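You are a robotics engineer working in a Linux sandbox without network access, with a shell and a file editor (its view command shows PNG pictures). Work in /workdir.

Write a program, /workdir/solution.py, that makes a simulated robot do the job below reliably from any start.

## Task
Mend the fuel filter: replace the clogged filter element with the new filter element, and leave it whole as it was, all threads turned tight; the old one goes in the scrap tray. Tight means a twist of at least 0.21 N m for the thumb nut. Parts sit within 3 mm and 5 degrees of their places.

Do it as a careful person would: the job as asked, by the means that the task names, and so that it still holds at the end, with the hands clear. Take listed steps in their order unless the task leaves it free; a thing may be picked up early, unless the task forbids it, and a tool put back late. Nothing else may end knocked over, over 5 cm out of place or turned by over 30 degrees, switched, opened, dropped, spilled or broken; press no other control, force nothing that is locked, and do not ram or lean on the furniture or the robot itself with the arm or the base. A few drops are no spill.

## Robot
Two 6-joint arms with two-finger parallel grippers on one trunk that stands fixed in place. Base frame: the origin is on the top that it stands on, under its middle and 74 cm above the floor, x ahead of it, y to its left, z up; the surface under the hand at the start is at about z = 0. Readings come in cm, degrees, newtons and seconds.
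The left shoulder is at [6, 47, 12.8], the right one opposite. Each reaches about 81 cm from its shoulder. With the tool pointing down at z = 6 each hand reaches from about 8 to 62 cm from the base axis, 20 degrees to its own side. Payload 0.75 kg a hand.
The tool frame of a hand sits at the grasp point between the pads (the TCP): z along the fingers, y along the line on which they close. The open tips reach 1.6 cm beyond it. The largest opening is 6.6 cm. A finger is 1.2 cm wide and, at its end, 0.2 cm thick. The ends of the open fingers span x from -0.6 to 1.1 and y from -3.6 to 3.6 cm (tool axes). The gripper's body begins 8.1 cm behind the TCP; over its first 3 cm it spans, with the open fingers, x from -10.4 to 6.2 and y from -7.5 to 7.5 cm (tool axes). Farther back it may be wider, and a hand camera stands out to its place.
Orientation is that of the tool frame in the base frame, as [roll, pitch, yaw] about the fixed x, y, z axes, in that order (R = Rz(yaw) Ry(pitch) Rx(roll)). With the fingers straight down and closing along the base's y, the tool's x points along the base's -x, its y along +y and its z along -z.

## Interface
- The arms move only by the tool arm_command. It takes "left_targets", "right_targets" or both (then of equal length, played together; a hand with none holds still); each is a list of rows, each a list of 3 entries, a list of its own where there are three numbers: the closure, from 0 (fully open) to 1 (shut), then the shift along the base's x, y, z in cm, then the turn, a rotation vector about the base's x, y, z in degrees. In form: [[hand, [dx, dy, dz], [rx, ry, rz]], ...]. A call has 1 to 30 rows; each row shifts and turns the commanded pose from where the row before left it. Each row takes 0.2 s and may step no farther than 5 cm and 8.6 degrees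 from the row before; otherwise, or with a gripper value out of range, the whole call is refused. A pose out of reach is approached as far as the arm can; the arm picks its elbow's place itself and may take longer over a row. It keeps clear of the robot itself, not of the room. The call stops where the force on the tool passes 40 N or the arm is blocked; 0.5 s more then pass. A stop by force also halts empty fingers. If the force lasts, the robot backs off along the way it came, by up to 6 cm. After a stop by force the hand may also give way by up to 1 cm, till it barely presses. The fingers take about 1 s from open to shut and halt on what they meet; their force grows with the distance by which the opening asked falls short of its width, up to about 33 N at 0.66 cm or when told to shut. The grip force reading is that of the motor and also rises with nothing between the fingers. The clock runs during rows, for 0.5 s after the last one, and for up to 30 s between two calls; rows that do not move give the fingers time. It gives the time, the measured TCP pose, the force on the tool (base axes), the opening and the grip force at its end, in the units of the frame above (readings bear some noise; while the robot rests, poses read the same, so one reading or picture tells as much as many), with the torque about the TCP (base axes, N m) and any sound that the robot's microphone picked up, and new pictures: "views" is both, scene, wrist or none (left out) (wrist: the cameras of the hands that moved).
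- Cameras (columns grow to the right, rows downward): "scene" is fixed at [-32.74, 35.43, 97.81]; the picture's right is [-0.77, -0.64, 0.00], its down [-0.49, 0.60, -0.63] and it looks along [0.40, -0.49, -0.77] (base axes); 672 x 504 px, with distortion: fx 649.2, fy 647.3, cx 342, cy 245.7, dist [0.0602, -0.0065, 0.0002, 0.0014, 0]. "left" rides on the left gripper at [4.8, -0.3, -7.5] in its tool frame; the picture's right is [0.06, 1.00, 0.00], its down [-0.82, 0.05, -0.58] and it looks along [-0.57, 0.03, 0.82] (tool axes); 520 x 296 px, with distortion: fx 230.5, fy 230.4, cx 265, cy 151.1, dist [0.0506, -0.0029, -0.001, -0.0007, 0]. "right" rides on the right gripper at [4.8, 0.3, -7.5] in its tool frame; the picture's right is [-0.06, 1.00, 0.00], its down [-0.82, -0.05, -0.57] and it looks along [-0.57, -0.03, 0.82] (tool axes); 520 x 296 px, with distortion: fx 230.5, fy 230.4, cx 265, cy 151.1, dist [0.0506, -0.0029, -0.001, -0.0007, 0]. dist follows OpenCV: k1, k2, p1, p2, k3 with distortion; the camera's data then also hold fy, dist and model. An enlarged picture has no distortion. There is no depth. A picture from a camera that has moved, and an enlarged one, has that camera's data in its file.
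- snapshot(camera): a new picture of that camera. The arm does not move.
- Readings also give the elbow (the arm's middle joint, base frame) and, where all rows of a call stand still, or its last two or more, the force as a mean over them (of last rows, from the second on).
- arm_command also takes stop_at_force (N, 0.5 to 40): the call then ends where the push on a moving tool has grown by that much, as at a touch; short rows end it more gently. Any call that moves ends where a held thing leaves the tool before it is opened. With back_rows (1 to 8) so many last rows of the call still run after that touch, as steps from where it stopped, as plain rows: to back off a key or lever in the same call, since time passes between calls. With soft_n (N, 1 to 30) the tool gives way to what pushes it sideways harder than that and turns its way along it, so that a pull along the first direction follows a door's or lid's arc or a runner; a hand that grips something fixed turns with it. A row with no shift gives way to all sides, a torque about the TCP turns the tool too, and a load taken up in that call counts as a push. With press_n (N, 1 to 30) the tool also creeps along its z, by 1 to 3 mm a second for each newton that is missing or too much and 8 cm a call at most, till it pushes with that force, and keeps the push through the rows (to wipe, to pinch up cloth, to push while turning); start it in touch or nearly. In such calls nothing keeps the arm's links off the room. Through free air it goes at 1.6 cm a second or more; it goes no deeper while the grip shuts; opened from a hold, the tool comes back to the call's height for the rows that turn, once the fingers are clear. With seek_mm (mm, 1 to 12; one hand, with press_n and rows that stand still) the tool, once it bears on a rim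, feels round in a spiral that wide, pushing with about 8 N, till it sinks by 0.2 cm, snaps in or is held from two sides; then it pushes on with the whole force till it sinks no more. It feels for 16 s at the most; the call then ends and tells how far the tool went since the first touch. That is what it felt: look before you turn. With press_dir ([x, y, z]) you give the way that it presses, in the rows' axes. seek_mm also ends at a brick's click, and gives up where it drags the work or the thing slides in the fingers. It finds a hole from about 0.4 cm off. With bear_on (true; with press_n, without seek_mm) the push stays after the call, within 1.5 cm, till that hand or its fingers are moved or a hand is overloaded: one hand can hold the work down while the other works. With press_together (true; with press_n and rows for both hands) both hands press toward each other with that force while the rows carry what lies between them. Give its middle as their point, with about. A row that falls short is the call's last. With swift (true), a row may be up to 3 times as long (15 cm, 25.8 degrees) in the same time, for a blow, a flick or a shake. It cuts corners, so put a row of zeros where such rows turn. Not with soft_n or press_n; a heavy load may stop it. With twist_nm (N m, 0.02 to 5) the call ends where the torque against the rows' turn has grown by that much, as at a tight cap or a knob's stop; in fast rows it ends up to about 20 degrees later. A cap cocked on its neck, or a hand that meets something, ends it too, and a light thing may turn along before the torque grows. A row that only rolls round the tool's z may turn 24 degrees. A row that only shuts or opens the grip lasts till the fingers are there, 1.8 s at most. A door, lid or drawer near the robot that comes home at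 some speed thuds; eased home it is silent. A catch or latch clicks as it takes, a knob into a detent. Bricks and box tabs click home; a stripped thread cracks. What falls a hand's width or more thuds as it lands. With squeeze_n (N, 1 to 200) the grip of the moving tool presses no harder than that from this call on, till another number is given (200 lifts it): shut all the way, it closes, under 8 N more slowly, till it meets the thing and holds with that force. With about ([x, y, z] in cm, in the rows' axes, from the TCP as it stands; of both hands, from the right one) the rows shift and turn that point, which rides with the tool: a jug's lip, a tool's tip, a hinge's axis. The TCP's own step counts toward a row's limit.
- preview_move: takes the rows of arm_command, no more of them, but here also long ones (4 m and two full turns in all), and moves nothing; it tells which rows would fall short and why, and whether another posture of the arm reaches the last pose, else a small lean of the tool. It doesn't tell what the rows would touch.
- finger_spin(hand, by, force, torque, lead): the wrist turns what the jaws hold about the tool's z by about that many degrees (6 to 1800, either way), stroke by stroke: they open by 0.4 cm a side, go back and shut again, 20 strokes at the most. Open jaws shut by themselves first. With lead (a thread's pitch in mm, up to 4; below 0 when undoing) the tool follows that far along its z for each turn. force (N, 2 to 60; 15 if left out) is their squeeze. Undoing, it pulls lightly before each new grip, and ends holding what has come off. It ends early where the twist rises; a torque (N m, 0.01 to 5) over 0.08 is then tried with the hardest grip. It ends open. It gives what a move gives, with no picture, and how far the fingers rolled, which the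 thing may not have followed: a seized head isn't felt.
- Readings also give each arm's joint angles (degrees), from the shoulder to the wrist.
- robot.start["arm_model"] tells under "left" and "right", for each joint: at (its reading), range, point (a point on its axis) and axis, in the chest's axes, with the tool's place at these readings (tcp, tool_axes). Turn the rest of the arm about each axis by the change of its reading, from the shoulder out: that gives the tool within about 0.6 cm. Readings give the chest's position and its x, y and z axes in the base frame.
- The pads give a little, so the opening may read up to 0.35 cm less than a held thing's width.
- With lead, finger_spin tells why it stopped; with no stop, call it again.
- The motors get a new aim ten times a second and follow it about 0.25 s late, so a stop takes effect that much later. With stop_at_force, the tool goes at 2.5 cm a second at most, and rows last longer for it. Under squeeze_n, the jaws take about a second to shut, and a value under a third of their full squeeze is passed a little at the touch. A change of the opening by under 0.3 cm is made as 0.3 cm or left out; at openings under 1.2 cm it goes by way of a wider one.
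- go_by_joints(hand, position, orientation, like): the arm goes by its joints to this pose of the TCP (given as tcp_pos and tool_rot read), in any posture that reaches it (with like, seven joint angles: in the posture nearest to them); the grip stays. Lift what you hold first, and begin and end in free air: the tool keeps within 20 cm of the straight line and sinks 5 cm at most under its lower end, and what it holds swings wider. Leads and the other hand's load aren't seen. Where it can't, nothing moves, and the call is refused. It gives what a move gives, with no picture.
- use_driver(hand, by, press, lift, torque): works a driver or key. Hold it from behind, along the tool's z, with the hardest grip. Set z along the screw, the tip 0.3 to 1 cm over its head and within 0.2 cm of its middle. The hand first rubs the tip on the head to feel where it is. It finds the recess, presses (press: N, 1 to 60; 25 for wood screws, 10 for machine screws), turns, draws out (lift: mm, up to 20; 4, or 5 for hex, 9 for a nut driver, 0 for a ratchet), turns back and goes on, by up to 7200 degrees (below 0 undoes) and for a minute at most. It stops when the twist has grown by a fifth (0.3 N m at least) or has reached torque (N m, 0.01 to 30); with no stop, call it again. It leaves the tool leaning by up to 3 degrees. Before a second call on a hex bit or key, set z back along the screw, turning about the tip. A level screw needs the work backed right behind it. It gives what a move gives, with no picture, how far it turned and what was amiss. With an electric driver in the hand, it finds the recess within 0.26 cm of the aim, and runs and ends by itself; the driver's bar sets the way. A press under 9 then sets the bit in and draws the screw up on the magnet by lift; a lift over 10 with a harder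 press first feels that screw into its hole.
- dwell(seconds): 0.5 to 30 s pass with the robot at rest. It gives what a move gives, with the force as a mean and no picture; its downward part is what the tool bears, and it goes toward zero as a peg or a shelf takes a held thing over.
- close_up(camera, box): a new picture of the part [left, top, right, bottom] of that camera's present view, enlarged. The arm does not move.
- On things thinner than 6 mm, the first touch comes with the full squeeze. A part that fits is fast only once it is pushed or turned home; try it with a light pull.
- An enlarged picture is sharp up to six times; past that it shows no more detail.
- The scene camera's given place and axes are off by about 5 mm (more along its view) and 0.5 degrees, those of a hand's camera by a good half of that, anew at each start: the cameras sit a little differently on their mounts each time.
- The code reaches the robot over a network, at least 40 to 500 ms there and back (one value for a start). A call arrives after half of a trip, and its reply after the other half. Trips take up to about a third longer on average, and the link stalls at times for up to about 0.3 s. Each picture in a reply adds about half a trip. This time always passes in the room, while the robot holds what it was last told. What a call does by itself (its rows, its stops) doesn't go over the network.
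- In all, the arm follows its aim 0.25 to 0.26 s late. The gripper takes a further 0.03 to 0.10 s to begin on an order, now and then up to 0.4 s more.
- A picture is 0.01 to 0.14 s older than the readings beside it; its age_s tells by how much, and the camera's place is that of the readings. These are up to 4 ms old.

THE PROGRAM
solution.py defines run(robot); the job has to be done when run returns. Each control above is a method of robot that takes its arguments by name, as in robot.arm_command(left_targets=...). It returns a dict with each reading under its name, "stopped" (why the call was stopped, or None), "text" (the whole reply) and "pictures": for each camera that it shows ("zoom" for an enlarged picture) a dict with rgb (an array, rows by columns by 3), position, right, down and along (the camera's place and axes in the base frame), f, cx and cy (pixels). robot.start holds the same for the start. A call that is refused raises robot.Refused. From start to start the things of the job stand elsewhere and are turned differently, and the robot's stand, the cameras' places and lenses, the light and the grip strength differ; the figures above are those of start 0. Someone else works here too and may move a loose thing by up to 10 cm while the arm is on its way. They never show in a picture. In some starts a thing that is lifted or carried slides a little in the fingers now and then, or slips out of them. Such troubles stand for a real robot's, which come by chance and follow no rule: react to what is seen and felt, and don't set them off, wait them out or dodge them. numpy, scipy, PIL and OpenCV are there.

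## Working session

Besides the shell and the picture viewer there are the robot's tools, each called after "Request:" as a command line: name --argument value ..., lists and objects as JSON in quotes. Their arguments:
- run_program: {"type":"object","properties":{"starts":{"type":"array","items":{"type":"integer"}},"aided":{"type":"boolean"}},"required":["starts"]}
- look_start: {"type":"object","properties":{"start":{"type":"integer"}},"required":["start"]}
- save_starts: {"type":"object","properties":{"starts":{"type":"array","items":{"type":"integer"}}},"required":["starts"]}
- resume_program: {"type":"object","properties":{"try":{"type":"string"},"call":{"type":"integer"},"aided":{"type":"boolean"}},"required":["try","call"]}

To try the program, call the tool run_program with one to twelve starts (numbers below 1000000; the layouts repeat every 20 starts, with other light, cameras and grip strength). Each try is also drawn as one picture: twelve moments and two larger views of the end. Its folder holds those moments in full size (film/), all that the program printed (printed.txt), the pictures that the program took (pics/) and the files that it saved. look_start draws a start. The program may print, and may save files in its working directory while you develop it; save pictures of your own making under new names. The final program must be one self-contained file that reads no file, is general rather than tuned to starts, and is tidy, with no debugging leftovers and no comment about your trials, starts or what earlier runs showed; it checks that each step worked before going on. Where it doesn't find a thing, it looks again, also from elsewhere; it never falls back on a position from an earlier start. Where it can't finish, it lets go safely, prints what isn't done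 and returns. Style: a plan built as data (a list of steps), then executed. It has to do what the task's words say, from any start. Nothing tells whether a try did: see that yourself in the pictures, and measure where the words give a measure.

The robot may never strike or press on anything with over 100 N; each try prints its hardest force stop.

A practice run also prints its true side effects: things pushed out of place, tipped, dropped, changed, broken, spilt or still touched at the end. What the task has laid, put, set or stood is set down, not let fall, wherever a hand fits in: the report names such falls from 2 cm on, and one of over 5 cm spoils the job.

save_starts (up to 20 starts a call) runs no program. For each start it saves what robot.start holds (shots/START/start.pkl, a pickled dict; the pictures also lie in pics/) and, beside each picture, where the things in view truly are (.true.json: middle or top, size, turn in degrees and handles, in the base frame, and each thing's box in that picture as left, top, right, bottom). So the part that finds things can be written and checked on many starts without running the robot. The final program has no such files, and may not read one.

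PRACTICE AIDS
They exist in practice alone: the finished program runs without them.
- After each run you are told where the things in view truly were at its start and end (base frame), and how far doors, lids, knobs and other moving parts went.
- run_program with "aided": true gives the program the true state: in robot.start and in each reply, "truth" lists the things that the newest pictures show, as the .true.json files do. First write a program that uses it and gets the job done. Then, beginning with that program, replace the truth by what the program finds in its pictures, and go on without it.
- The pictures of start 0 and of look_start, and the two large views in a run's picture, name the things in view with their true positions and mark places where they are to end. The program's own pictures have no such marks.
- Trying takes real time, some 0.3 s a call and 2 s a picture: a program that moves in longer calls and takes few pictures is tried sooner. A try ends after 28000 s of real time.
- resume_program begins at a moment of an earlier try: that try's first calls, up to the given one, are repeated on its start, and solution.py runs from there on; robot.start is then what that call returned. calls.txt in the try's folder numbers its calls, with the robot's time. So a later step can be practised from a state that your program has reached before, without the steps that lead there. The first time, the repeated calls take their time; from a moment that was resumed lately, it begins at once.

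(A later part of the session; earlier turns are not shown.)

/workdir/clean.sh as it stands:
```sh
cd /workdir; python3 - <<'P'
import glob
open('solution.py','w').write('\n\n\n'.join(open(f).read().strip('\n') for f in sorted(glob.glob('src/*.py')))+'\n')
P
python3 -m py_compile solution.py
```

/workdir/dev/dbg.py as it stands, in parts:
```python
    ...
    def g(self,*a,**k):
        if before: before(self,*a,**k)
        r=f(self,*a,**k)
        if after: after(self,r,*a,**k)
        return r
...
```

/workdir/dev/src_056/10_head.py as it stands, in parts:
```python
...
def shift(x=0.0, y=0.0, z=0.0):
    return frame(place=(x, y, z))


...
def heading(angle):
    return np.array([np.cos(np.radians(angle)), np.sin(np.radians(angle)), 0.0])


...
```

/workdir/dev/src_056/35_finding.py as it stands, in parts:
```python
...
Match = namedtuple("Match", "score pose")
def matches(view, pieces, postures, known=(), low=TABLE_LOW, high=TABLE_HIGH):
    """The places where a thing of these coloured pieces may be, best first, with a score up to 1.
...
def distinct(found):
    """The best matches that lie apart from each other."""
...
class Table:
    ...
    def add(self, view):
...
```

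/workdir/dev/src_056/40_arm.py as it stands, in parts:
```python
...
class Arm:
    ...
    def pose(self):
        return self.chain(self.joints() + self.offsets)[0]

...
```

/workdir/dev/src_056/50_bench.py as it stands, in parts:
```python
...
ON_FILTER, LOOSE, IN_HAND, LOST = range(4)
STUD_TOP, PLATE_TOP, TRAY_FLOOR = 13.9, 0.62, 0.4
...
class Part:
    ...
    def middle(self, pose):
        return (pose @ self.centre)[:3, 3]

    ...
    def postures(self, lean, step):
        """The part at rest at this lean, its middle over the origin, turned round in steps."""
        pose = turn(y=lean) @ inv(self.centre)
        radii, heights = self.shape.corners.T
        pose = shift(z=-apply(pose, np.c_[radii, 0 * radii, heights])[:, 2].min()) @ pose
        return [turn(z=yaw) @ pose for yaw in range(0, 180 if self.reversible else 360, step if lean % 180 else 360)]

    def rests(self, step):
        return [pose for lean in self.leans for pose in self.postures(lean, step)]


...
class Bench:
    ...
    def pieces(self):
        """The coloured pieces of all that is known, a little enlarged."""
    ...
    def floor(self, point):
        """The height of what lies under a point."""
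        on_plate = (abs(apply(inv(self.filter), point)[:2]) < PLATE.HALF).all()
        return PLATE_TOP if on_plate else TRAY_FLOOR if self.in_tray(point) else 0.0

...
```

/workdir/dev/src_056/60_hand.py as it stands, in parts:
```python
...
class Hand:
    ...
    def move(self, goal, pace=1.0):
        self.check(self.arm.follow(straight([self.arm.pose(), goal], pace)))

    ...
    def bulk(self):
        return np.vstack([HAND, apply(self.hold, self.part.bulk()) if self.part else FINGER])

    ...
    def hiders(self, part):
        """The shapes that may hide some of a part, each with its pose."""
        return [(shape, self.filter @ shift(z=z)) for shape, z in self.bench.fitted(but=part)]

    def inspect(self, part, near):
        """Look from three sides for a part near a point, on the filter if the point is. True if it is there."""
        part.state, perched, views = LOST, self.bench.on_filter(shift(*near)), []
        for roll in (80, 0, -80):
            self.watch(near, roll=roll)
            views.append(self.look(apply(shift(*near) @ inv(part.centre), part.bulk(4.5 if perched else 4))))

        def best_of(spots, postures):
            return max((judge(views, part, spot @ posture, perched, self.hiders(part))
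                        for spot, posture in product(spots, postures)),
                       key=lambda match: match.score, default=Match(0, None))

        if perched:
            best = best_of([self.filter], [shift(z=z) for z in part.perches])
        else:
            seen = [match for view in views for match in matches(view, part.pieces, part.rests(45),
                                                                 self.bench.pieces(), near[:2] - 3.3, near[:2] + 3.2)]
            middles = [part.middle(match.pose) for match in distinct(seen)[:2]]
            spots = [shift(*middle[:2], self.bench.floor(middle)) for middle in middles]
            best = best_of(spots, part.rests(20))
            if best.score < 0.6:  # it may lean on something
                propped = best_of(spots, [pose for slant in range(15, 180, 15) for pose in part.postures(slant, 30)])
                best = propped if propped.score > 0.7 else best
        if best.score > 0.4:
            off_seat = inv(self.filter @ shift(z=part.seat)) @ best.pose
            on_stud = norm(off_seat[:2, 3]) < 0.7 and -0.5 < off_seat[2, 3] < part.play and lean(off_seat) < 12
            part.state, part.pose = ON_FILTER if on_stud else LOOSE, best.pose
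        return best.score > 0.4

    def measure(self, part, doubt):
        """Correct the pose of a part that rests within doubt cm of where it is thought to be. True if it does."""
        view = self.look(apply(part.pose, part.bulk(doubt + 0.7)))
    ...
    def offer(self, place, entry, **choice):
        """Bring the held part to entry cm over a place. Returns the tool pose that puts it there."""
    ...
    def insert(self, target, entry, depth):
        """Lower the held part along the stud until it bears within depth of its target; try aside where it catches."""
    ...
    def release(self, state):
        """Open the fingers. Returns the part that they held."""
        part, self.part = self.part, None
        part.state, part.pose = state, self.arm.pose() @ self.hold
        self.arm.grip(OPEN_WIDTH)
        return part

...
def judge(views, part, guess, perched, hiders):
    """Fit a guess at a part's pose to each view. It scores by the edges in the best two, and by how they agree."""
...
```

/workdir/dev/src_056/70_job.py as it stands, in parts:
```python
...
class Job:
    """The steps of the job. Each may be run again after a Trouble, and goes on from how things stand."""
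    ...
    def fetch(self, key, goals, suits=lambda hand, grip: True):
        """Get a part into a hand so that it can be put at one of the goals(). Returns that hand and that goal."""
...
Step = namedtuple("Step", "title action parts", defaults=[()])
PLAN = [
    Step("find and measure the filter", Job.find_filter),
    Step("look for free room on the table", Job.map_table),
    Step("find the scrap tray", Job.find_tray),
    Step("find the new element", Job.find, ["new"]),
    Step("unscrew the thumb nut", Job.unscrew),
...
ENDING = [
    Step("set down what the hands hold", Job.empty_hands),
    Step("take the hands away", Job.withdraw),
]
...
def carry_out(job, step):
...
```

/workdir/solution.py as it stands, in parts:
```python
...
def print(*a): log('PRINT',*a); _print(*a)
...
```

```bash
cd /workdir; ./clean.sh; wc -l solution.py; awk 'length>120' solution.py; python3 - <<'E'
import ast,re,collections
src=open('/workdir/solution.py').read(); t=ast.parse(src)
defs=set()
for n in ast.walk(t):
    if isinstance(n,(ast.FunctionDef,ast.ClassDef)): defs.add(n.name)
    if isinstance(n,ast.Name) and isinstance(n.ctx,ast.Store): defs.add(n.id)
    if isinstance(n,ast.Attribute) and isinstance(n.ctx,ast.Store): defs.add(n.attr)
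    if isinstance(n,ast.alias): defs.add(n.asname or n.name)
used=collections.Counter()
for n in ast.walk(t):
    if isinstance(n,ast.Name) and isinstance(n.ctx,ast.Load): used[n.id]+=1
    if isinstance(n,ast.Attribute) and isinstance(n.ctx,ast.Load): used[n.attr]+=1
print('unused',[d for d in defs if not used[d]])
for f in ast.walk(t):
    if isinstance(f,ast.FunctionDef):
        names={n.id for n in ast.walk(f) if isinstance(n,ast.Name)}
        for a in f.args.args:
            if a.arg not in names and a.arg!='self': print('arg',f.name,a.arg)
E
grep -n -i -E "open\(|truth|debug|trial|pickle|start [0-9]|run [0-9]|TODO" solution.py; cat src/35_finding.py; sed -n 60,200p src/45_eyes.py
```

```text
1907 solution.py
unused ['_', 'run']
arg edges eye
arg hides eye
# ---------------------------------------------------------------- finding things on the table

PLAIN, BLACK, YELLOW, RED, UNSEEN = range(5)
TABLE_LOW, TABLE_HIGH = np.array([-18.0, -72.0]), np.array([66.0, 72.0])


def drum(radius, low, high):
    """Points that enclose a cylinder."""
    angles = np.arange(16) * np.pi / 8
    return np.vstack([Lathe.spun((radius, z), angles) for z in (low, high)])


def block(x, y, low, high):
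    return np.array([(a, b, z) for a in (-x, x) for b in (-y, y) for z in (low, high)])


def table_grid(low, high, cell, z=0.0):
    x, y = np.meshgrid(*(np.arange(a, b, cell) for a, b in zip(low, high)), indexing="ij")
    return np.dstack([x, y, np.full_like(x, z)])


def top_view(view, image, grid, unseen):
    """What an image of the view shows at each point of a grid."""
    pixels = view.pixels(grid)
    ahead = view.depth(grid) > 0.55 * norm(grid - view.eye, axis=-1)
    values = cv2.remap(image, *pixels.astype(np.float32).transpose(2, 0, 1), cv2.INTER_NEAREST)
    return np.where(view.shows(pixels) & ahead, values, unseen).astype(np.uint8)


def balanced(view):
    """The picture's colours as shares of the bare table's."""
    grid = table_grid((0, -45), (40, 45), 1.0)
    seen = top_view(view, np.ones_like(view.blind), grid, 0) > 0
    colours = view.sample(view.colour, view.pixels(grid))[seen] if seen.sum() > 200 else view.colour.reshape(-1, 3)
    light = colours.mean(1)
    return view.colour / np.median(colours[light > 0.6 * np.percentile(light, 90)], axis=0)


def colour_classes(view):
    red, green, blue = balanced(view).transpose(2, 0, 1)
    reddish = (red > 1.3 * green + 0.08) & (red - green > 2.5 * (green - blue))
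    yellowish = (red + green > 3.1 * blue + 0.08) & (red > 0.9 * green)
    return np.select([reddish, yellowish, red + green + blue < 1.25], [RED, YELLOW, BLACK], PLAIN).astype(np.uint8)


def stencil(eye, pieces, pose, level, cell):
    """The colour classes of a thing and of a margin round it, as the eye sees them against a level."""
    outlines = []
    for points, colour in sorted(((apply(pose, points), colour) for points, colour in pieces),
                                 key=lambda piece: (piece[0].mean(0) - eye) @ pose[:3, 2] *
                                 np.sign((eye - pose[:3, 3]) @ pose[:3, 2])):
        cast = eye[:2] + (points[:, :2] - eye[:2]) * ((eye[2] - level) / (eye[2] - points[:, 2]))[:, None]
        outlines.append(((cast - pose[:2, 3]) / cell, colour))
    half = int(max(abs(points).max() for points, _ in outlines)) + 6
    image = np.full((2 * half + 1,) * 2, UNSEEN, np.uint8)
    for points, colour in outlines:
        cv2.fillConvexPoly(image, cv2.convexHull(((points[:, ::-1] + half) * 16).astype(np.int32)), colour, shift=4)
    distance = cv2.distanceTransform((image == UNSEEN).astype(np.uint8), cv2.DIST_L2, 3)
    return image, (distance > 1) & (distance < 4.5)


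Match = namedtuple("Match", "score pose")


def matches(view, pieces, postures, known=(), low=TABLE_LOW, high=TABLE_HIGH):
    """The places where a thing of these coloured pieces may be, best first, with a score up to 1.

    known are the pieces, in the base frame, of other things that must not be taken for it.
    """
    classes, colours, found = colour_classes(view), [colour for _, colour in pieces], []
    for points, colour in known:
        if colour in colours:
            view.paint(classes, points, UNSEEN)
    cell, reach = 0.3, 11
    for posture in postures:
        heights = np.vstack([apply(posture, points) for points, _ in pieces])[:, 2]
        if view.eye[2] < heights.max() + 6:
            continue
        level = heights.mean()
        tiles = table_grid(low + reach * cell, high + reach * cell, 2 * reach * cell)
        ground = top_view(view, classes, table_grid(low, high + 2 * reach * cell, cell, level), UNSEEN)
        coloured = cv2.dilate(np.uint8(np.isin(ground, colours)), np.ones((2 * reach + 1,) * 2))
        for index in np.argwhere(coloured[reach::2 * reach, reach::2 * reach][:len(tiles), :len(tiles[0])]):
            tile = shift(*tiles[tuple(index)]) @ posture
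            image, margin = stencil(view.eye, pieces, tile, level, cell)
            span = (len(image) // 2 + reach) * cell
            grid = table_grid(tile[:2, 3] - span, tile[:2, 3] + span + cell / 2, cell, level)
            seen = top_view(view, classes, grid, UNSEEN)
            tests = [(image == colour, seen == colour) for colour in set(colours)
                     if (image == colour).sum() > min(60, 0.2 * (image != UNSEEN).sum())]
            tests.append((margin, ~np.isin(seen, colours)))
            shares = [cv2.matchTemplate(np.float32(np.where(seen == UNSEEN, 0.4, right)),
                                        np.float32(where / where.sum()), cv2.TM_CCORR) for where, right in tests]
            scores = np.prod(np.maximum(shares, 0), axis=0) ** (2 / len(shares))
            best = np.unravel_index(scores.argmax(), scores.shape)
            found.append(Match(scores[best], shift(*(np.array(best) - reach) * cell) @ tile))
    return distinct(found)


def distinct(found):
    """The best matches that lie apart from each other."""
    kept = []
    for match in sorted(found, key=lambda match: -match.score):
        if match.score > 0.2 and all(norm(match.pose[:2, 3] - other.pose[:2, 3]) > 4 for other in kept):
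            kept.append(match)
    return kept


FILTER_PIECES = [(block(6.5, 5, 0, 0.6), BLACK), (drum(3.7, 0.6, 10.8), BLACK),
                 (drum(1.6, 10.8, 13.2), BLACK), (drum(1.6, 13.2, 14.4), YELLOW)]
NEW_PIECES = [(drum(2.7, 0, 0.3), BLACK), (drum(2.65, 0.3, 7.9), YELLOW), (drum(2.7, 7.9, 8.2), BLACK)]
OLD_PIECES = [(drum(2.7, 0, 8.2), BLACK)]
COVER_PIECES = [(drum(3.7, 0, 4), BLACK), (drum(1.6, 4, 5.8), BLACK)]
NUT_PIECES = [(drum(1.6, 0.5, 1.8), YELLOW)]
TRAY_PIECES = [(block(7.5, 6.5, 0, 3.5), RED)]


class Table:
    """Where the pictures have shown bare table."""

    CELL = 0.5

    def __init__(self):
        self.grid = table_grid(TABLE_LOW, TABLE_HIGH, self.CELL)
        self.bare = np.zeros(self.grid.shape[:2], np.uint8)
        self.rooms = np.zeros(self.bare.shape)

    def add(self, view):
        colour = balanced(view)
        light = colour.mean(2) + 0.01
        relief = cv2.morphologyEx(light, cv2.MORPH_GRADIENT, np.ones((3, 3)))
        even = (light > 0.5) & (np.ptp(colour, axis=2) < 0.13 * light) & (relief < 0.09 * light)
        seen = top_view(view, cv2.erode(np.uint8(even), np.ones((3, 3))), self.grid, 0)
        disc = cv2.getStructuringElement(cv2.MORPH_ELLIPSE, (11, 11))
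        self.note(self.bare | cv2.morphologyEx(seen, cv2.MORPH_OPEN, disc))

    def strike_out(self, place):
        self.note(self.bare & (norm(self.grid[..., :2] - place[:2, 3], axis=2) > 4))

    def note(self, bare):
        inside, outside = (cv2.distanceTransform(cells, cv2.DIST_L2, 5) for cells in (bare, 1 - bare))
        self.bare, self.rooms = bare, (inside - outside) * self.CELL

    def room(self, points):
        """How far each point is from the bare table's border; below 0 outside it."""
        index = ((np.asarray(points)[..., :2] - TABLE_LOW) / self.CELL).round().astype(int)
        index = np.clip(index, 0, np.array(self.bare.shape) - 1)
        return self.rooms[index[..., 0], index[..., 1]]


PIVOT = shift(z=10)  # the point of the filter that its fits turn about


class Calibration:
    """An arm's joint offsets, its camera's mount and the filter's place, from what that camera saw."""

    def __init__(self, arm, filter_pose):
        self.arm, self.filter = arm, filter_pose
        self.first_mount, self.first_filter, self.state = arm.mount, filter_pose, np.zeros(15)
        self.of_filter, self.of_fingers = [], []
        self.usual = [arm.solve(hand_pose(arm.shoulder * (1, 1, 0) + r * heading(arm.facing((20, 0))) + (0, 0, 14),
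                                          arm.facing((20, 0)))) for r in (35, 50)]

    def sighting(self, view, found, pivot, floor):
        """floor: the doubt, in cm and degrees, that is left however sharp the picture is."""
        doubt = inv(found.weight + 1e-3 * np.eye(6)) + np.diag(np.repeat(floor, 3) ** 2)
        return Sighting(self.arm.joints(), inv(view.pose) @ found.pose @ pivot,
                        np.linalg.cholesky(inv(doubt)).T)

    def add_filter(self, view, found):
        self.of_filter.append(self.sighting(view, found, PIVOT, (0.02, 0.05)))
        self.solve()

    def add_fingers(self, view, found):
        self.of_fingers.append(self.sighting(view, found, shift(), (0.02, 0.05)))
        self.solve()

    def unpack(self, state):
        place = shift(*state[12:14]) @ self.first_filter @ turn(z=state[14])
        return state[:6], self.first_mount @ from_vector(state[6:12]), place

    def misfit(self, state):
        offsets, mount, place = self.unpack(state)
        chain = self.arm.chain
        parts = [state / np.r_[4, 1, 1, 4, 1, 5, [0.25] * 3, [0.35] * 3, 1.5, 1.5, 10]]
        parts += [change(chain(joints)[0], chain(joints + offsets)[0])[:3] / 0.6 for joints in self.usual]
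        parts += [s.root @ to_vector(inv(mount @ s.seen)) for s in self.of_fingers]
        parts += [s.root @ to_vector(inv(chain(s.joints + offsets)[0] @ mount @ s.seen) @ place @ PIVOT)
                  for s in self.of_filter]
        return np.concatenate(parts)

    def solve(self):
        self.state = least_squares(self.misfit, self.state, loss="soft_l1", f_scale=3.0, max_nfev=20).x
        self.arm.offsets, self.arm.mount, self.filter = self.unpack(self.state)
```

Request:
run_program --starts '[4000,4001,4002,4003,4004,4005,4006,4007,4008,4009,4010,4011]'

```text
start 4000: the program ran to its end; ended at 714 s after 474 calls; force stops 0; side effects: none; picture: runs/058_start4000/film.png
truly, at the start (base frame, cm): new filter element middle [12.9, -23.5, 4.1], turned -125.0 degrees; filter cover middle [12.0, -10.0, 9.7], turned -90.0 degrees; thumb nut middle [12.0, -10.0, 13.5], turned -90.0 degrees; scrap top [15.0, 11.0, 0.4], turned -90.0 degrees; valve pack middle [14.4, 26.0, 1.1], turned 180.0 degrees
truly, at the end (base frame, cm): filter cover middle [12.0, -10.0, 9.7], turned -85.0 degrees; thumb nut middle [12.0, -10.0, 13.5], turned 67.0 degrees; clogged filter element middle [15.0, 9.4, 4.5], turned -120.0 degrees; scrap top [15.0, 11.0, 0.4], turned -90.0 degrees; duct tape middle [44.0, -65.0, 2.4], turned -30.0 degrees; valve pack middle [14.4, 26.0, 1.1], turned 180.0 degrees
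Done: the filter is whole and tight with the new element, and the old one is in the scrap tray.

start 4001: the program ran to its end; ended at 770 s after 503 calls; force stops 0; side effects: none; picture: runs/058_start4001/film.png
truly, at the start (base frame, cm): new filter element middle [37.2, -13.5, 4.1], turned -56.0 degrees; filter cover middle [27.0, 5.0, 9.7], turned -90.0 degrees; thumb nut middle [27.0, 5.0, 13.5], turned -90.0 degrees; scrap top [30.0, 26.0, 0.4], turned -90.0 degrees; scrap tray middle [30.0, 26.0, 1.8], turned -90.0 degrees; valve pack middle [29.4, 41.0, 1.1], turned 180.0 degrees; leaflet middle [59.1, -1.5, 13.3], turned -94.0 degrees; ball bearing middle [3.4, 9.0, 0.7], turned -97.0 degrees
truly, at the end (base frame, cm): filter cover middle [27.0, 5.1, 9.7], turned -97.0 degrees; thumb nut middle [27.0, 5.0, 13.5], turned 57.0 degrees; clogged filter element middle [30.3, 27.2, 4.5], turned -81.0 degrees; scrap top [30.0, 26.0, 0.4], turned -90.0 degrees; valve pack middle [29.4, 41.0, 1.1], turned 180.0 degrees; scrap tray middle [30.0, 26.0, 1.8], turned -90.0 degrees; duct tape middle [59.0, -50.0, 2.4], turned -30.0 degrees
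Done: the filter is whole and tight with the new element, and the old one is in the scrap tray.

start 4002: the program ran to its end; ended at 822 s after 522 calls; force stops 0; side effects: none; picture: runs/058_start4002/film.png
truly, at the start (base frame, cm): new filter element middle [30.6, -14.7, 4.1], turned -28.0 degrees; filter cover middle [27.0, 5.0, 9.7], turned -90.0 degrees; thumb nut middle [27.0, 5.0, 13.5], turned -90.0 degrees; scrap top [30.0, 26.0, 0.4], turned -90.0 degrees; scrap tray middle [30.0, 26.0, 1.8], turned -90.0 degrees; leaflet middle [54.0, 9.1, 13.3], turned -86.0 degrees; valve pack middle [29.4, 41.0, 1.1], turned 180.0 degrees
truly, at the end (base frame, cm): filter cover middle [27.0, 5.1, 9.7], turned -96.0 degrees; thumb nut middle [27.0, 5.0, 13.5], turned 58.0 degrees; clogged filter element middle [30.2, 27.1, 4.5], turned -66.0 degrees; scrap top [30.0, 26.0, 0.4], turned -90.0 degrees; valve pack middle [29.4, 41.0, 1.1], turned 180.0 degrees; scrap tray middle [30.0, 26.0, 1.8], turned -90.0 degrees; duct tape middle [59.0, -50.0, 2.4], turned -30.0 degrees
Done: the filter is whole and tight with the new element, and the old one is in the scrap tray.

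start 4003: the program ran to its end; ended at 891 s after 493 calls; force stops 0; side effects: none; picture: runs/058_start4003/film.png
truly, at the start (base frame, cm): new filter element middle [12.7, -10.9, 4.1], turned 139.0 degrees; filter cover middle [27.0, -15.0, 9.7], turned -90.0 degrees; thumb nut middle [27.0, -15.0, 13.5], turned -90.0 degrees; scrap top [30.0, 6.0, 0.4], turned -90.0 degrees; leaflet middle [45.0, -26.3, 13.3], turned -92.0 degrees; valve pack middle [29.4, 21.0, 1.1], turned 180.0 degrees; scrap tray middle [30.0, 6.0, 1.8], turned -90.0 degrees; ball bearing middle [3.4, -11.0, 0.7], turned -97.0 degrees
truly, at the end (base frame, cm): filter cover middle [27.1, -15.0, 9.7], turned -83.0 degrees; thumb nut middle [27.0, -15.0, 13.5], turned 10.0 degrees; clogged filter element middle [30.5, 4.7, 4.5], turned -66.0 degrees; scrap top [30.0, 6.0, 0.4], turned -90.0 degrees; leaflet middle [45.0, -26.3, 13.3], turned -92.0 degrees
Done: the filter is whole and tight with the new element, and the old one is in the scrap tray.

start 4004: the program ran to its end; ended at 884 s after 530 calls; force stops 0; side effects: none; picture: runs/058_start4004/film.png
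truly, at the start (base frame, cm): new filter element middle [19.2, -10.4, 4.1], turned -13.0 degrees; filter cover middle [27.0, 5.0, 9.7], turned -90.0 degrees; thumb nut middle [27.0, 5.0, 13.5], turned -90.0 degrees; scrap top [30.0, 26.0, 0.4], turned -90.0 degrees; leaflet middle [50.0, -3.0, 13.3], turned -92.0 degrees; scrap tray middle [30.0, 26.0, 1.8], turned -90.0 degrees; valve pack middle [29.4, 41.0, 1.1], turned 180.0 degrees; ball bearing middle [3.4, 9.0, 0.7], turned -97.0 degrees
truly, at the end (base frame, cm): filter cover middle [27.0, 5.1, 9.7], turned -96.0 degrees; thumb nut middle [27.0, 5.0, 13.5], turned 57.0 degrees; clogged filter element middle [30.4, 27.1, 4.5], turned -66.0 degrees; scrap top [30.0, 26.0, 0.4], turned -90.0 degrees; valve pack middle [29.4, 41.0, 1.1], turned 180.0 degrees; scrap tray middle [30.0, 26.0, 1.8], turned -90.0 degrees; duct tape middle [59.0, -50.0, 2.4], turned -30.0 degrees
put the new element in: the new element slipped out of the fingers
Done: the filter is whole and tight with the new element, and the old one is in the scrap tray.

start 4005: the program ran to its end; ended at 720 s after 458 calls; force stops 0; side effects: none; picture: runs/058_start4005/film.png
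truly, at the start (base frame, cm): new filter element middle [7.7, -24.8, 4.1], turned -128.0 degrees; filter cover middle [17.0, -15.0, 9.7], turned -90.0 degrees; thumb nut middle [17.0, -15.0, 13.5], turned -90.0 degrees; scrap top [20.0, 6.0, 0.4], turned -90.0 degrees; leaflet middle [42.8, -26.3, 13.3], turned -101.0 degrees; valve pack middle [19.4, 21.0, 1.1], turned 180.0 degrees; duct tape middle [49.0, -70.0, 2.4], turned -30.0 degrees
truly, at the end (base frame, cm): filter cover middle [16.9, -15.0, 9.7], turned -86.0 degrees; thumb nut middle [17.0, -15.0, 13.5], turned 61.0 degrees; clogged filter element middle [20.0, 7.8, 4.5], turned -86.0 degrees; scrap top [20.0, 6.0, 0.4], turned -90.0 degrees; leaflet middle [42.8, -26.3, 13.3], turned -101.0 degrees; valve pack middle [19.4, 21.0, 1.1], turned 180.0 degrees; duct tape middle [49.0, -70.0, 2.4], turned -30.0 degrees
Done: the filter is whole and tight with the new element, and the old one is in the scrap tray.

start 4006: the program ran to its end; ended at 5650 s after 1528 calls; force stops 0; side effects: none; picture: runs/058_start4006/film.png
truly, at the start (base frame, cm): new filter element middle [26.2, -13.5, 4.1], turned 47.0 degrees; filter cover middle [27.0, 5.0, 9.7], turned -90.0 degrees; thumb nut middle [27.0, 5.0, 13.5], turned -90.0 degrees; scrap top [30.0, 26.0, 0.4], turned -90.0 degrees; scrap tray middle [30.0, 26.0, 1.8], turned -90.0 degrees; valve pack middle [29.4, 41.0, 1.1], turned 180.0 degrees; leaflet middle [54.5, 0.1, 13.3], turned -82.0 degrees; duct tape middle [59.0, -50.0, 2.4], turned -30.0 degrees; ball bearing middle [3.4, 9.0, 0.7], turned -97.0 degrees
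truly, at the end (base frame, cm): new filter element middle [26.2, -13.5, 4.1], turned 47.0 degrees; filter cover middle [25.6, 3.8, 11.7], turned -79.0 degrees; thumb nut middle [13.1, 3.3, 0.9], turned -96.0 degrees; clogged filter element middle [27.1, 5.1, 6.0], turned -90.0 degrees; scrap top [30.0, 26.0, 0.4], turned -90.0 degrees; valve pack middle [29.4, 41.0, 1.1], turned 180.0 degrees; scrap tray middle [30.0, 26.0, 1.8], turned -90.0 degrees; duct tape middle [59.0, -50.0, 2.4], turned -30.0 degrees
set the cover aside: the cover slipped out of the fingers
set the cover aside: the left arm was stopped
set the cover aside: the cover was not found
set the cover aside: the cover was not found
set the cover aside: the left arm was stopped
set the cover aside: the cover was not found
set the cover aside: the cover was not found
set the cover aside: the cover was not found
Not done: set the cover aside; put the clogged element in the scrap tray; put the new element in; put the cover on; start the thumb nut on its thread; turn the thumb nut tight; see that the scrap tray is in its place

start 4007: the program ran to its end; ended at 798 s after 536 calls; force stops 0; side effects: none; picture: runs/058_start4007/film.png
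truly, at the start (base frame, cm): new filter element middle [14.3, -24.4, 4.1], turned -136.0 degrees; filter cover middle [12.0, -10.0, 9.7], turned -90.0 degrees; thumb nut middle [12.0, -10.0, 13.5], turned -90.0 degrees; scrap top [15.0, 11.0, 0.4], turned -90.0 degrees; leaflet middle [41.5, -21.7, 13.3], turned -77.0 degrees; valve pack middle [14.4, 26.0, 1.1], turned 180.0 degrees
truly, at the end (base frame, cm): filter cover middle [12.1, -10.0, 9.7], turned -86.0 degrees; thumb nut middle [12.0, -10.0, 13.5], turned 62.0 degrees; clogged filter element middle [14.9, 9.5, 4.5], turned -86.0 degrees; leaflet middle [41.5, -21.7, 13.3], turned -77.0 degrees; duct tape middle [44.0, -65.0, 2.4], turned -30.0 degrees; valve pack middle [14.4, 26.0, 1.1], turned 180.0 degrees
set the cover aside: the cover slipped out of the fingers
put the new element in: the new element is not where it was
put the cover on: the cover slipped out of the fingers
Done: the filter is whole and tight with the new element, and the old one is in the scrap tray.

start 4008: the program ran to its end; ended at 763 s after 475 calls; force stops 0; side effects: none; picture: runs/058_start4008/film.png
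truly, at the start (base frame, cm): new filter element middle [21.5, -24.3, 4.1], turned 32.0 degrees; filter cover middle [12.0, -10.0, 9.7], turned -90.0 degrees; thumb nut middle [12.0, -10.0, 13.5], turned -90.0 degrees; scrap top [15.0, 11.0, 0.4], turned -90.0 degrees; leaflet middle [40.3, -16.1, 13.3], turned -91.0 degrees; valve pack middle [14.4, 26.0, 1.1], turned 180.0 degrees
truly, at the end (base frame, cm): filter cover middle [11.9, -10.0, 9.7], turned -84.0 degrees; thumb nut middle [12.0, -10.0, 13.5], turned 58.0 degrees; clogged filter element middle [15.1, 11.1, 4.5], turned -89.0 degrees; scrap top [15.0, 11.1, 0.4], turned -90.0 degrees; duct tape middle [44.0, -65.0, 2.4], turned -30.0 degrees; leaflet middle [40.3, -16.1, 13.3], turned -91.0 degrees; valve pack middle [14.4, 26.0, 1.1], turned 180.0 degrees
Done: the filter is whole and tight with the new element, and the old one is in the scrap tray.

start 4009: the program ran to its end; ended at 847 s after 458 calls; force stops 0; side effects: none; picture: runs/058_start4009/film.png
truly, at the start (base frame, cm): new filter element middle [16.3, -24.6, 4.1], turned 92.0 degrees; filter cover middle [27.0, -15.0, 9.7], turned -90.0 degrees; thumb nut middle [27.0, -15.0, 13.5], turned -90.0 degrees; scrap top [30.0, 6.0, 0.4], turned -90.0 degrees; valve pack middle [29.4, 21.0, 1.1], turned 180.0 degrees; leaflet middle [53.7, -14.4, 13.3], turned -93.0 degrees
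truly, at the end (base frame, cm): filter cover middle [26.9, -15.0, 9.7], turned -82.0 degrees; thumb nut middle [27.0, -15.0, 13.5], turned 62.0 degrees; clogged filter element middle [30.2, 4.5, 4.5], turned -66.0 degrees; scrap top [30.0, 6.0, 0.4], turned -90.0 degrees; valve pack middle [29.4, 21.0, 1.1], turned 180.0 degrees
Done: the filter is whole and tight with the new element, and the old one is in the scrap tray.

start 4010: the program ran to its end; ended at 922 s after 534 calls; force stops 0; side effects: none; picture: runs/058_start4010/film.png
truly, at the start (base frame, cm): new filter element middle [28.4, -13.1, 4.1], turned 98.0 degrees; filter cover middle [27.0, 5.0, 9.7], turned -90.0 degrees; thumb nut middle [27.0, 5.0, 13.5], turned -90.0 degrees; scrap top [30.0, 26.0, 0.4], turned -90.0 degrees; scrap tray middle [30.0, 26.0, 1.8], turned -90.0 degrees; leaflet middle [58.3, 1.5, 13.3], turned -95.0 degrees; valve pack middle [29.4, 41.0, 1.1], turned 180.0 degrees; ball bearing middle [3.4, 9.0, 0.7], turned -97.0 degrees
truly, at the end (base frame, cm): filter cover middle [27.0, 5.1, 9.7], turned -96.0 degrees; thumb nut middle [27.0, 5.0, 13.5], turned 58.0 degrees; clogged filter element middle [29.8, 27.2, 4.5], turned -66.0 degrees; scrap top [30.0, 26.0, 0.4], turned -90.0 degrees; valve pack middle [29.4, 41.0, 1.1], turned 180.0 degrees; scrap tray middle [30.0, 26.0, 1.8], turned -90.0 degrees; duct tape middle [59.0, -50.0, 2.4], turned -30.0 degrees
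start the thumb nut on its thread: the thumb nut slipped out of the fingers
Done: the filter is whole and tight with the new element, and the old one is in the scrap tray.

start 4011: the program ran to its end; ended at 846 s after 512 calls; force stops 0; side effects: none; picture: runs/058_start4011/film.png
truly, at the start (base frame, cm): new filter element middle [36.9, -11.9, 4.1], turned 90.0 degrees; filter cover middle [27.0, 5.0, 9.7], turned -90.0 degrees; thumb nut middle [27.0, 5.0, 13.5], turned -90.0 degrees; scrap top [30.0, 26.0, 0.4], turned -90.0 degrees; scrap tray middle [30.0, 26.0, 1.8], turned -90.0 degrees; valve pack middle [29.4, 41.0, 1.1], turned 180.0 degrees; leaflet middle [58.4, 8.2, 13.3], turned -86.0 degrees; ball bearing middle [3.4, 9.0, 0.7], turned -97.0 degrees; duct tape middle [59.0, -50.0, 2.4], turned -30.0 degrees
truly, at the end (base frame, cm): filter cover middle [27.0, 4.9, 9.7], turned -95.0 degrees; thumb nut middle [27.0, 5.0, 13.5], turned 36.0 degrees; clogged filter element middle [30.0, 27.3, 4.5], turned -66.0 degrees; scrap top [30.1, 25.9, 0.4], turned -90.0 degrees; valve pack middle [29.4, 41.0, 1.1], turned 180.0 degrees; scrap tray middle [30.1, 25.9, 1.8], turned -90.0 degrees; duct tape middle [59.0, -50.0, 2.4], turned -30.0 degrees
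Done: the filter is whole and tight with the new element, and the old one is in the scrap tray.
```

```bash
cd /workdir; cp solution.py dev/clean_058.py; ls runs/058_start4006 runs/058_start4006/film; ls runs/058_start4006/pics | grep png | tr '\n' ' ' | cut -c1-900; echo; sed -n 128,150p runs/058_start4006/calls.txt
```

```text
runs/058_start4006:
calls.txt
film
film.png
pics
printed.txt
solution.py

runs/058_start4006/film:
00_0s.png
01_258s.png
02_738s.png
03_1543s.png
04_2188s.png
05_2756s.png
06_3576s.png
07_4073s.png
08_4486s.png
09_5020s.png
10_5389s.png
11_5650s.png
000_left.png 000_right.png 000_scene.png 002_scene.png 007_left.png 009_zoom.png 010_zoom.png 013_zoom.png 016_zoom.png 018_zoom.png 019_zoom.png 022_left.png 026_left.png 029_left.png 032_scene.png 034_left.png 037_scene.png 041_right.png 043_zoom.png 044_zoom.png 047_zoom.png 050_zoom.png 052_zoom.png 053_zoom.png 056_zoom.png 058_zoom.png 061_zoom.png 1003_left.png 1008_zoom.png 1010_zoom.png 1012_zoom.png 1013_scene.png 1016_zoom.png 1018_zoom.png 1020_zoom.png 1023_zoom.png 1025_zoom.png 1027_zoom.png 1029_right.png 1034_zoom.png 1036_zoom.png 1038_zoom.png 1041_zoom.png 1043_zoom.png 1045_zoom.png 1050_right.png 1053_right.png 1054_scene.png 1056_zoom.png 1058_zoom.png 1060_zoom.png 1063_zoom.png 1065_zoom.png 1067_zoom.png 1070_left.png 1072_left.png 1074_left.png 1075_scene.png 1080_right.png 1082_right.png 1084_right.png 1085_scene.png 1088_left.png 1090_left.png 1092_left.png 1

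128 251.6 s arm_command
129 258.5 s arm_command
130 263.1 s arm_command
131 266.5 s arm_command
132 266.6 s close_up
133 267.8 s arm_command
134 268.6 s arm_command
135 269.6 s arm_command
136 270.4 s arm_command
137 271.2 s arm_command
138 272.2 s arm_command
139 273.1 s arm_command
140 273.9 s arm_command
141 274.8 s arm_command
142 275.6 s arm_command
143 276.4 s arm_command
144 277.2 s arm_command
145 278.7 s arm_command
146 280.3 s arm_command
147 280.4 s close_up
148 282.0 s arm_command
149 285.9 s arm_command
150 289.3 s arm_command
```

View /workdir/runs/058_start4006/film.png

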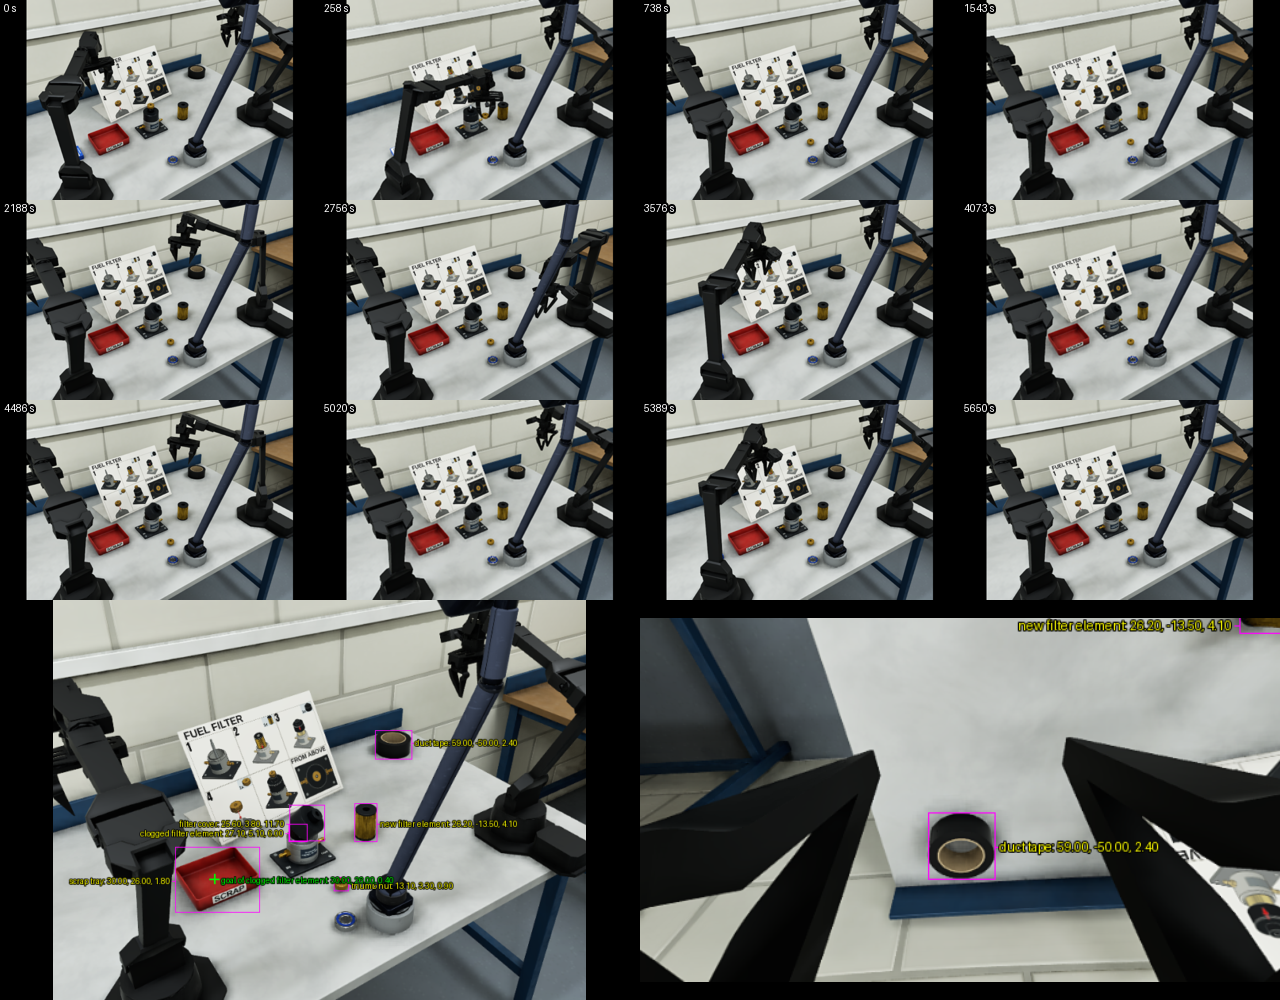

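```bash
cd /workdir; sed -n 150,185p runs/058_start4006/calls.txt | tr '\n' ';'; ls runs/058_start4006/pics | grep png | grep -E '^(1[4-9][0-9]|20[0-9])_' | tr '\n' ' '; cat mont.py
```

```text
150 289.3 s arm_command;151 290.6 s arm_command;152 291.4 s arm_command;153 292.2 s arm_command;154 293.1 s arm_command;155 293.9 s arm_command;156 294.9 s arm_command;157 295.8 s arm_command;158 296.6 s arm_command;159 297.4 s arm_command;160 298.5 s arm_command;161 299.3 s arm_command;162 300.1 s arm_command;163 300.9 s arm_command;164 301.8 s arm_command;165 303.2 s arm_command;166 307.9 s arm_command;167 309.7 s arm_command;168 313.8 s arm_command;169 313.9 s close_up;170 318.1 s arm_command;171 318.2 s close_up;172 322.3 s arm_command;173 322.5 s close_up;174 326.6 s arm_command;175 326.7 s snapshot;176 333.6 s arm_command;177 340.3 s arm_command;178 341.1 s arm_command;179 341.2 s close_up;180 345.2 s arm_command;181 345.3 s close_up;182 349.2 s arm_command;183 349.4 s close_up;184 356.1 s arm_command;185 358.2 s arm_command;161_zoom.png 177_zoom.png 201_zoom.png 203_zoom.png 205_zoom.png 208_left.png import sys
from PIL import Image, ImageDraw
def mont(files, out, cols=2, scale=1.0):
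    ims=[Image.open(f).convert('RGB') for f in files]
    ims=[i.resize((int(i.width*scale),int(i.height*scale)),Image.LANCZOS) if scale!=1 else i for i in ims]
    rows=[ims[i:i+cols] for i in range(0,len(ims),cols)]
    W=max(sum(i.width for i in r) for r in rows); H=sum(max(i.height for i in r) for r in rows)
    M=Image.new('RGB',(W,H)); y=0; k=0; d=ImageDraw.Draw(M)
    for r in rows:
        x=0
        for i in r:
            M.paste(i,(x,y)); d.text((x+3,y+2),files[k].split('/')[-1][:-4],fill=(255,0,255)); x+=i.width; k+=1
        y+=max(i.height for i in r)
    M.save(out)
if __name__=='__main__':
    mont(sys.argv[3:],'/workdir/pics/m.png',int(sys.argv[1]),float(sys.argv[2]))
```

```bash
cd /workdir; P=runs/058_start4006/pics; python3 mont.py 2 1 $P/201_zoom.png $P/203_zoom.png $P/205_zoom.png $P/208_left.png
```

```text
(no output)
```

View /workdir/pics/m.png

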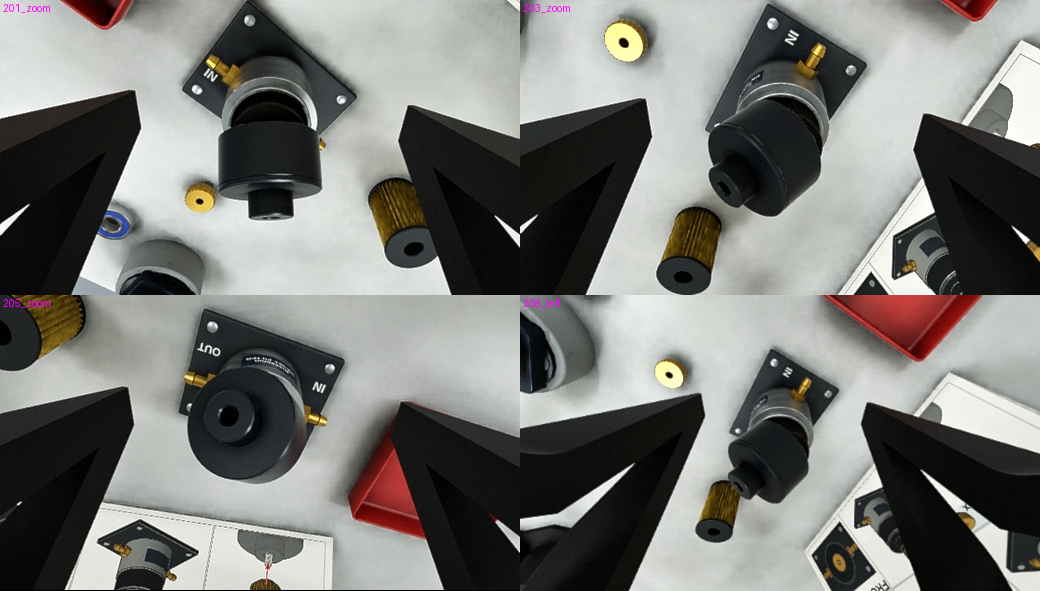

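```bash
cd /workdir; python3 - <<'E'
import sys; sys.path.insert(0,'dev')
from sub import sub
s=open('src/60_hand.py').read()
a=s.index('        def best_of(spots, postures):'); b=s.index('        if best.score > 0.4:\n            off_seat')
s=s[:a]+'''        if perched:
            spots = [self.filter @ shift(z=z) for z in part.perches]
        else:
            seen = [match for view in views for match in matches(view, part.pieces, part.rests(45),
                                                                 self.bench.pieces(), near[:2] - 3.3, near[:2] + 3.2)]
            middles = [part.middle(match.pose) for match in distinct(seen)[:2]]
            spots = [shift(*middle[:2], self.bench.floor(middle)) for middle in middles]

        def ranked(guesses):
            found = [judge(views, part, guess, perched, self.hiders(part)) for guess in guesses]
            return sorted(found, key=lambda match: -match.score) or [Match(0, None)]

        best = ranked(spot @ pose for spot in spots for pose in ([shift()] if perched else part.rests(20)))[0]
        if spots and best.score < 0.6:  # it may lean or hang on something
            slants = [pose for slant in range(15, 181, 15) for pose in part.postures(slant, 30)]
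            rough = ranked(spot @ pose for spot in spots for pose in slants)
            propped = ranked(match.pose for match in rough[:6])[0]
            best = propped if propped.score > 0.68 else best
'''+s[b:]
s=s.replace("part.bulk(4.5 if perched else 4))))\n\n        if perched","part.bulk(4.5 if perched else 4))))\n        if perched")
open('src/60_hand.py','w').write(s)
E
sed -n '/def inspect/,/return best.score/p' src/60_hand.py
cat > dev/t15.py <<'E'
# staged: let the cover go off-centre over the stud, so that it hangs
def _hang(job,off,ang):
    part=job.bench.parts['cover']
    hand,_=job.fetch('cover',lambda:[job.bench.filter@shift(z=part.seat)],lambda h,g:0<=g.tilt<=30)
    t=hand.offer(hand.filter@shift(z=part.seat),STUD_TOP+.8-part.seat)
    hand.move(shift(*off*heading(ang)[:2],STUD_TOP+.8-part.seat)@t@inv(hand.hold)); hand.move(shift(*off*heading(ang)[:2],STUD_TOP-2.6-part.seat)@t@inv(hand.hold))
    hand.release(LOST); hand.move(shift(z=6)@hand.arm.pose())
STAGE=PLAN[:7]
for off,ang in((1.2,200),(2.0,30),(2.6,110),(1.6,290)): STAGE+=[Step(f'hang {off}',_hang,[off,ang]),PLAN[6]]
STAGE+=PLAN[7:]
ATTEMPTS=3
def run(robot):
    job=Job(robot)
    for step in STAGE:
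        if not carry_out(job,step): break
    carry_out(job,ENDING[0]); carry_out(job,ENDING[1])
E
./build.sh dev/t15.py
```

```text
    def inspect(self, part, near):
        """Look from three sides for a part near a point, on the filter if the point is. True if it is there."""
        part.state, perched, views = LOST, self.bench.on_filter(shift(*near)), []
        for roll in (80, 0, -80):
            self.watch(near, roll=roll)
            views.append(self.look(apply(shift(*near) @ inv(part.centre), part.bulk(4.5 if perched else 4))))
        if perched:
            spots = [self.filter @ shift(z=z) for z in part.perches]
        else:
            seen = [match for view in views for match in matches(view, part.pieces, part.rests(45),
                                                                 self.bench.pieces(), near[:2] - 3.3, near[:2] + 3.2)]
            middles = [part.middle(match.pose) for match in distinct(seen)[:2]]
            spots = [shift(*middle[:2], self.bench.floor(middle)) for middle in middles]

        def ranked(guesses):
            found = [judge(views, part, guess, perched, self.hiders(part)) for guess in guesses]
            return sorted(found, key=lambda match: -match.score) or [Match(0, None)]

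        best = ranked(spot @ pose for spot in spots for pose in ([shift()] if perched else part.rests(20)))[0]
        if spots and best.score < 0.6:  # it may lean or hang on something
            slants = [pose for slant in range(15, 181, 15) for pose in part.postures(slant, 30)]
            rough = ranked(spot @ pose for spot in spots for pose in slants)
            propped = ranked(match.pose for match in rough[:6])[0]
            best = propped if propped.score > 0.68 else best
        if best.score > 0.4:
            off_seat = inv(self.filter @ shift(z=part.seat)) @ best.pose
            on_stud = norm(off_seat[:2, 3]) < 0.7 and -0.5 < off_seat[2, 3] < part.play and lean(off_seat) < 12
            part.state, part.pose = ON_FILTER if on_stud else LOOSE, best.pose
        return best.score > 0.4
```

Request:
run_program --starts '[4002,4005]' --aided true

```text
start 4002: the program ran to its end; ended at 1080 s after 418 calls; force stops 0; side effects: none; picture: runs/059_start4002/film.png
truly, at the start (base frame, cm): new filter element middle [30.6, -14.7, 4.1], turned -28.0 degrees; filter cover middle [27.0, 5.0, 9.7], turned -90.0 degrees; thumb nut middle [27.0, 5.0, 13.5], turned -90.0 degrees; scrap top [30.0, 26.0, 0.4], turned -90.0 degrees; scrap tray middle [30.0, 26.0, 1.8], turned -90.0 degrees; leaflet middle [54.0, 9.1, 13.3], turned -86.0 degrees; valve pack middle [29.4, 41.0, 1.1], turned 180.0 degrees
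truly, at the end (base frame, cm): new filter element middle [30.6, -14.7, 4.1], turned -28.0 degrees; filter cover middle [28.4, 6.2, 11.7], turned 27.0 degrees; thumb nut middle [14.1, 5.2, 0.9], turned -91.0 degrees; clogged filter element middle [26.9, 4.9, 6.0], turned -92.0 degrees; scrap top [30.0, 26.0, 0.4], turned -90.0 degrees; valve pack middle [29.4, 41.0, 1.1], turned 180.0 degrees; scrap tray middle [30.0, 26.0, 1.8], turned -90.0 degrees; duct tape middle [59.0, -50.0, 2.4], turned -30.0 degrees
set the cover aside: the left arm was stopped
set the cover aside: the left arm was stopped
set the cover aside: the left arm was stopped

start 4005: the program ran to its end; ended at 1026 s after 480 calls; force stops 0; side effects: none; picture: runs/059_start4005/film.png
truly, at the start (base frame, cm): new filter element middle [7.7, -24.8, 4.1], turned -128.0 degrees; filter cover middle [17.0, -15.0, 9.7], turned -90.0 degrees; thumb nut middle [17.0, -15.0, 13.5], turned -90.0 degrees; scrap top [20.0, 6.0, 0.4], turned -90.0 degrees; leaflet middle [42.8, -26.3, 13.3], turned -101.0 degrees; valve pack middle [19.4, 21.0, 1.1], turned 180.0 degrees; duct tape middle [49.0, -70.0, 2.4], turned -30.0 degrees
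truly, at the end (base frame, cm): new filter element middle [7.7, -24.8, 4.1], turned -128.0 degrees; filter cover middle [17.5, -16.8, 11.7], turned 0.0 degrees; thumb nut middle [19.8, -30.2, 0.9], turned -99.0 degrees; clogged filter element middle [17.0, -14.8, 6.0], turned -92.0 degrees; scrap top [20.0, 6.0, 0.4], turned -90.0 degrees; leaflet middle [42.8, -26.3, 13.3], turned -101.0 degrees; valve pack middle [19.4, 21.0, 1.1], turned 180.0 degrees; duct tape middle [49.0, -70.0, 2.4], turned -30.0 degrees
set the cover aside: the left arm was stopped
set the cover aside: the left arm was stopped
set the cover aside: the left arm was stopped
```

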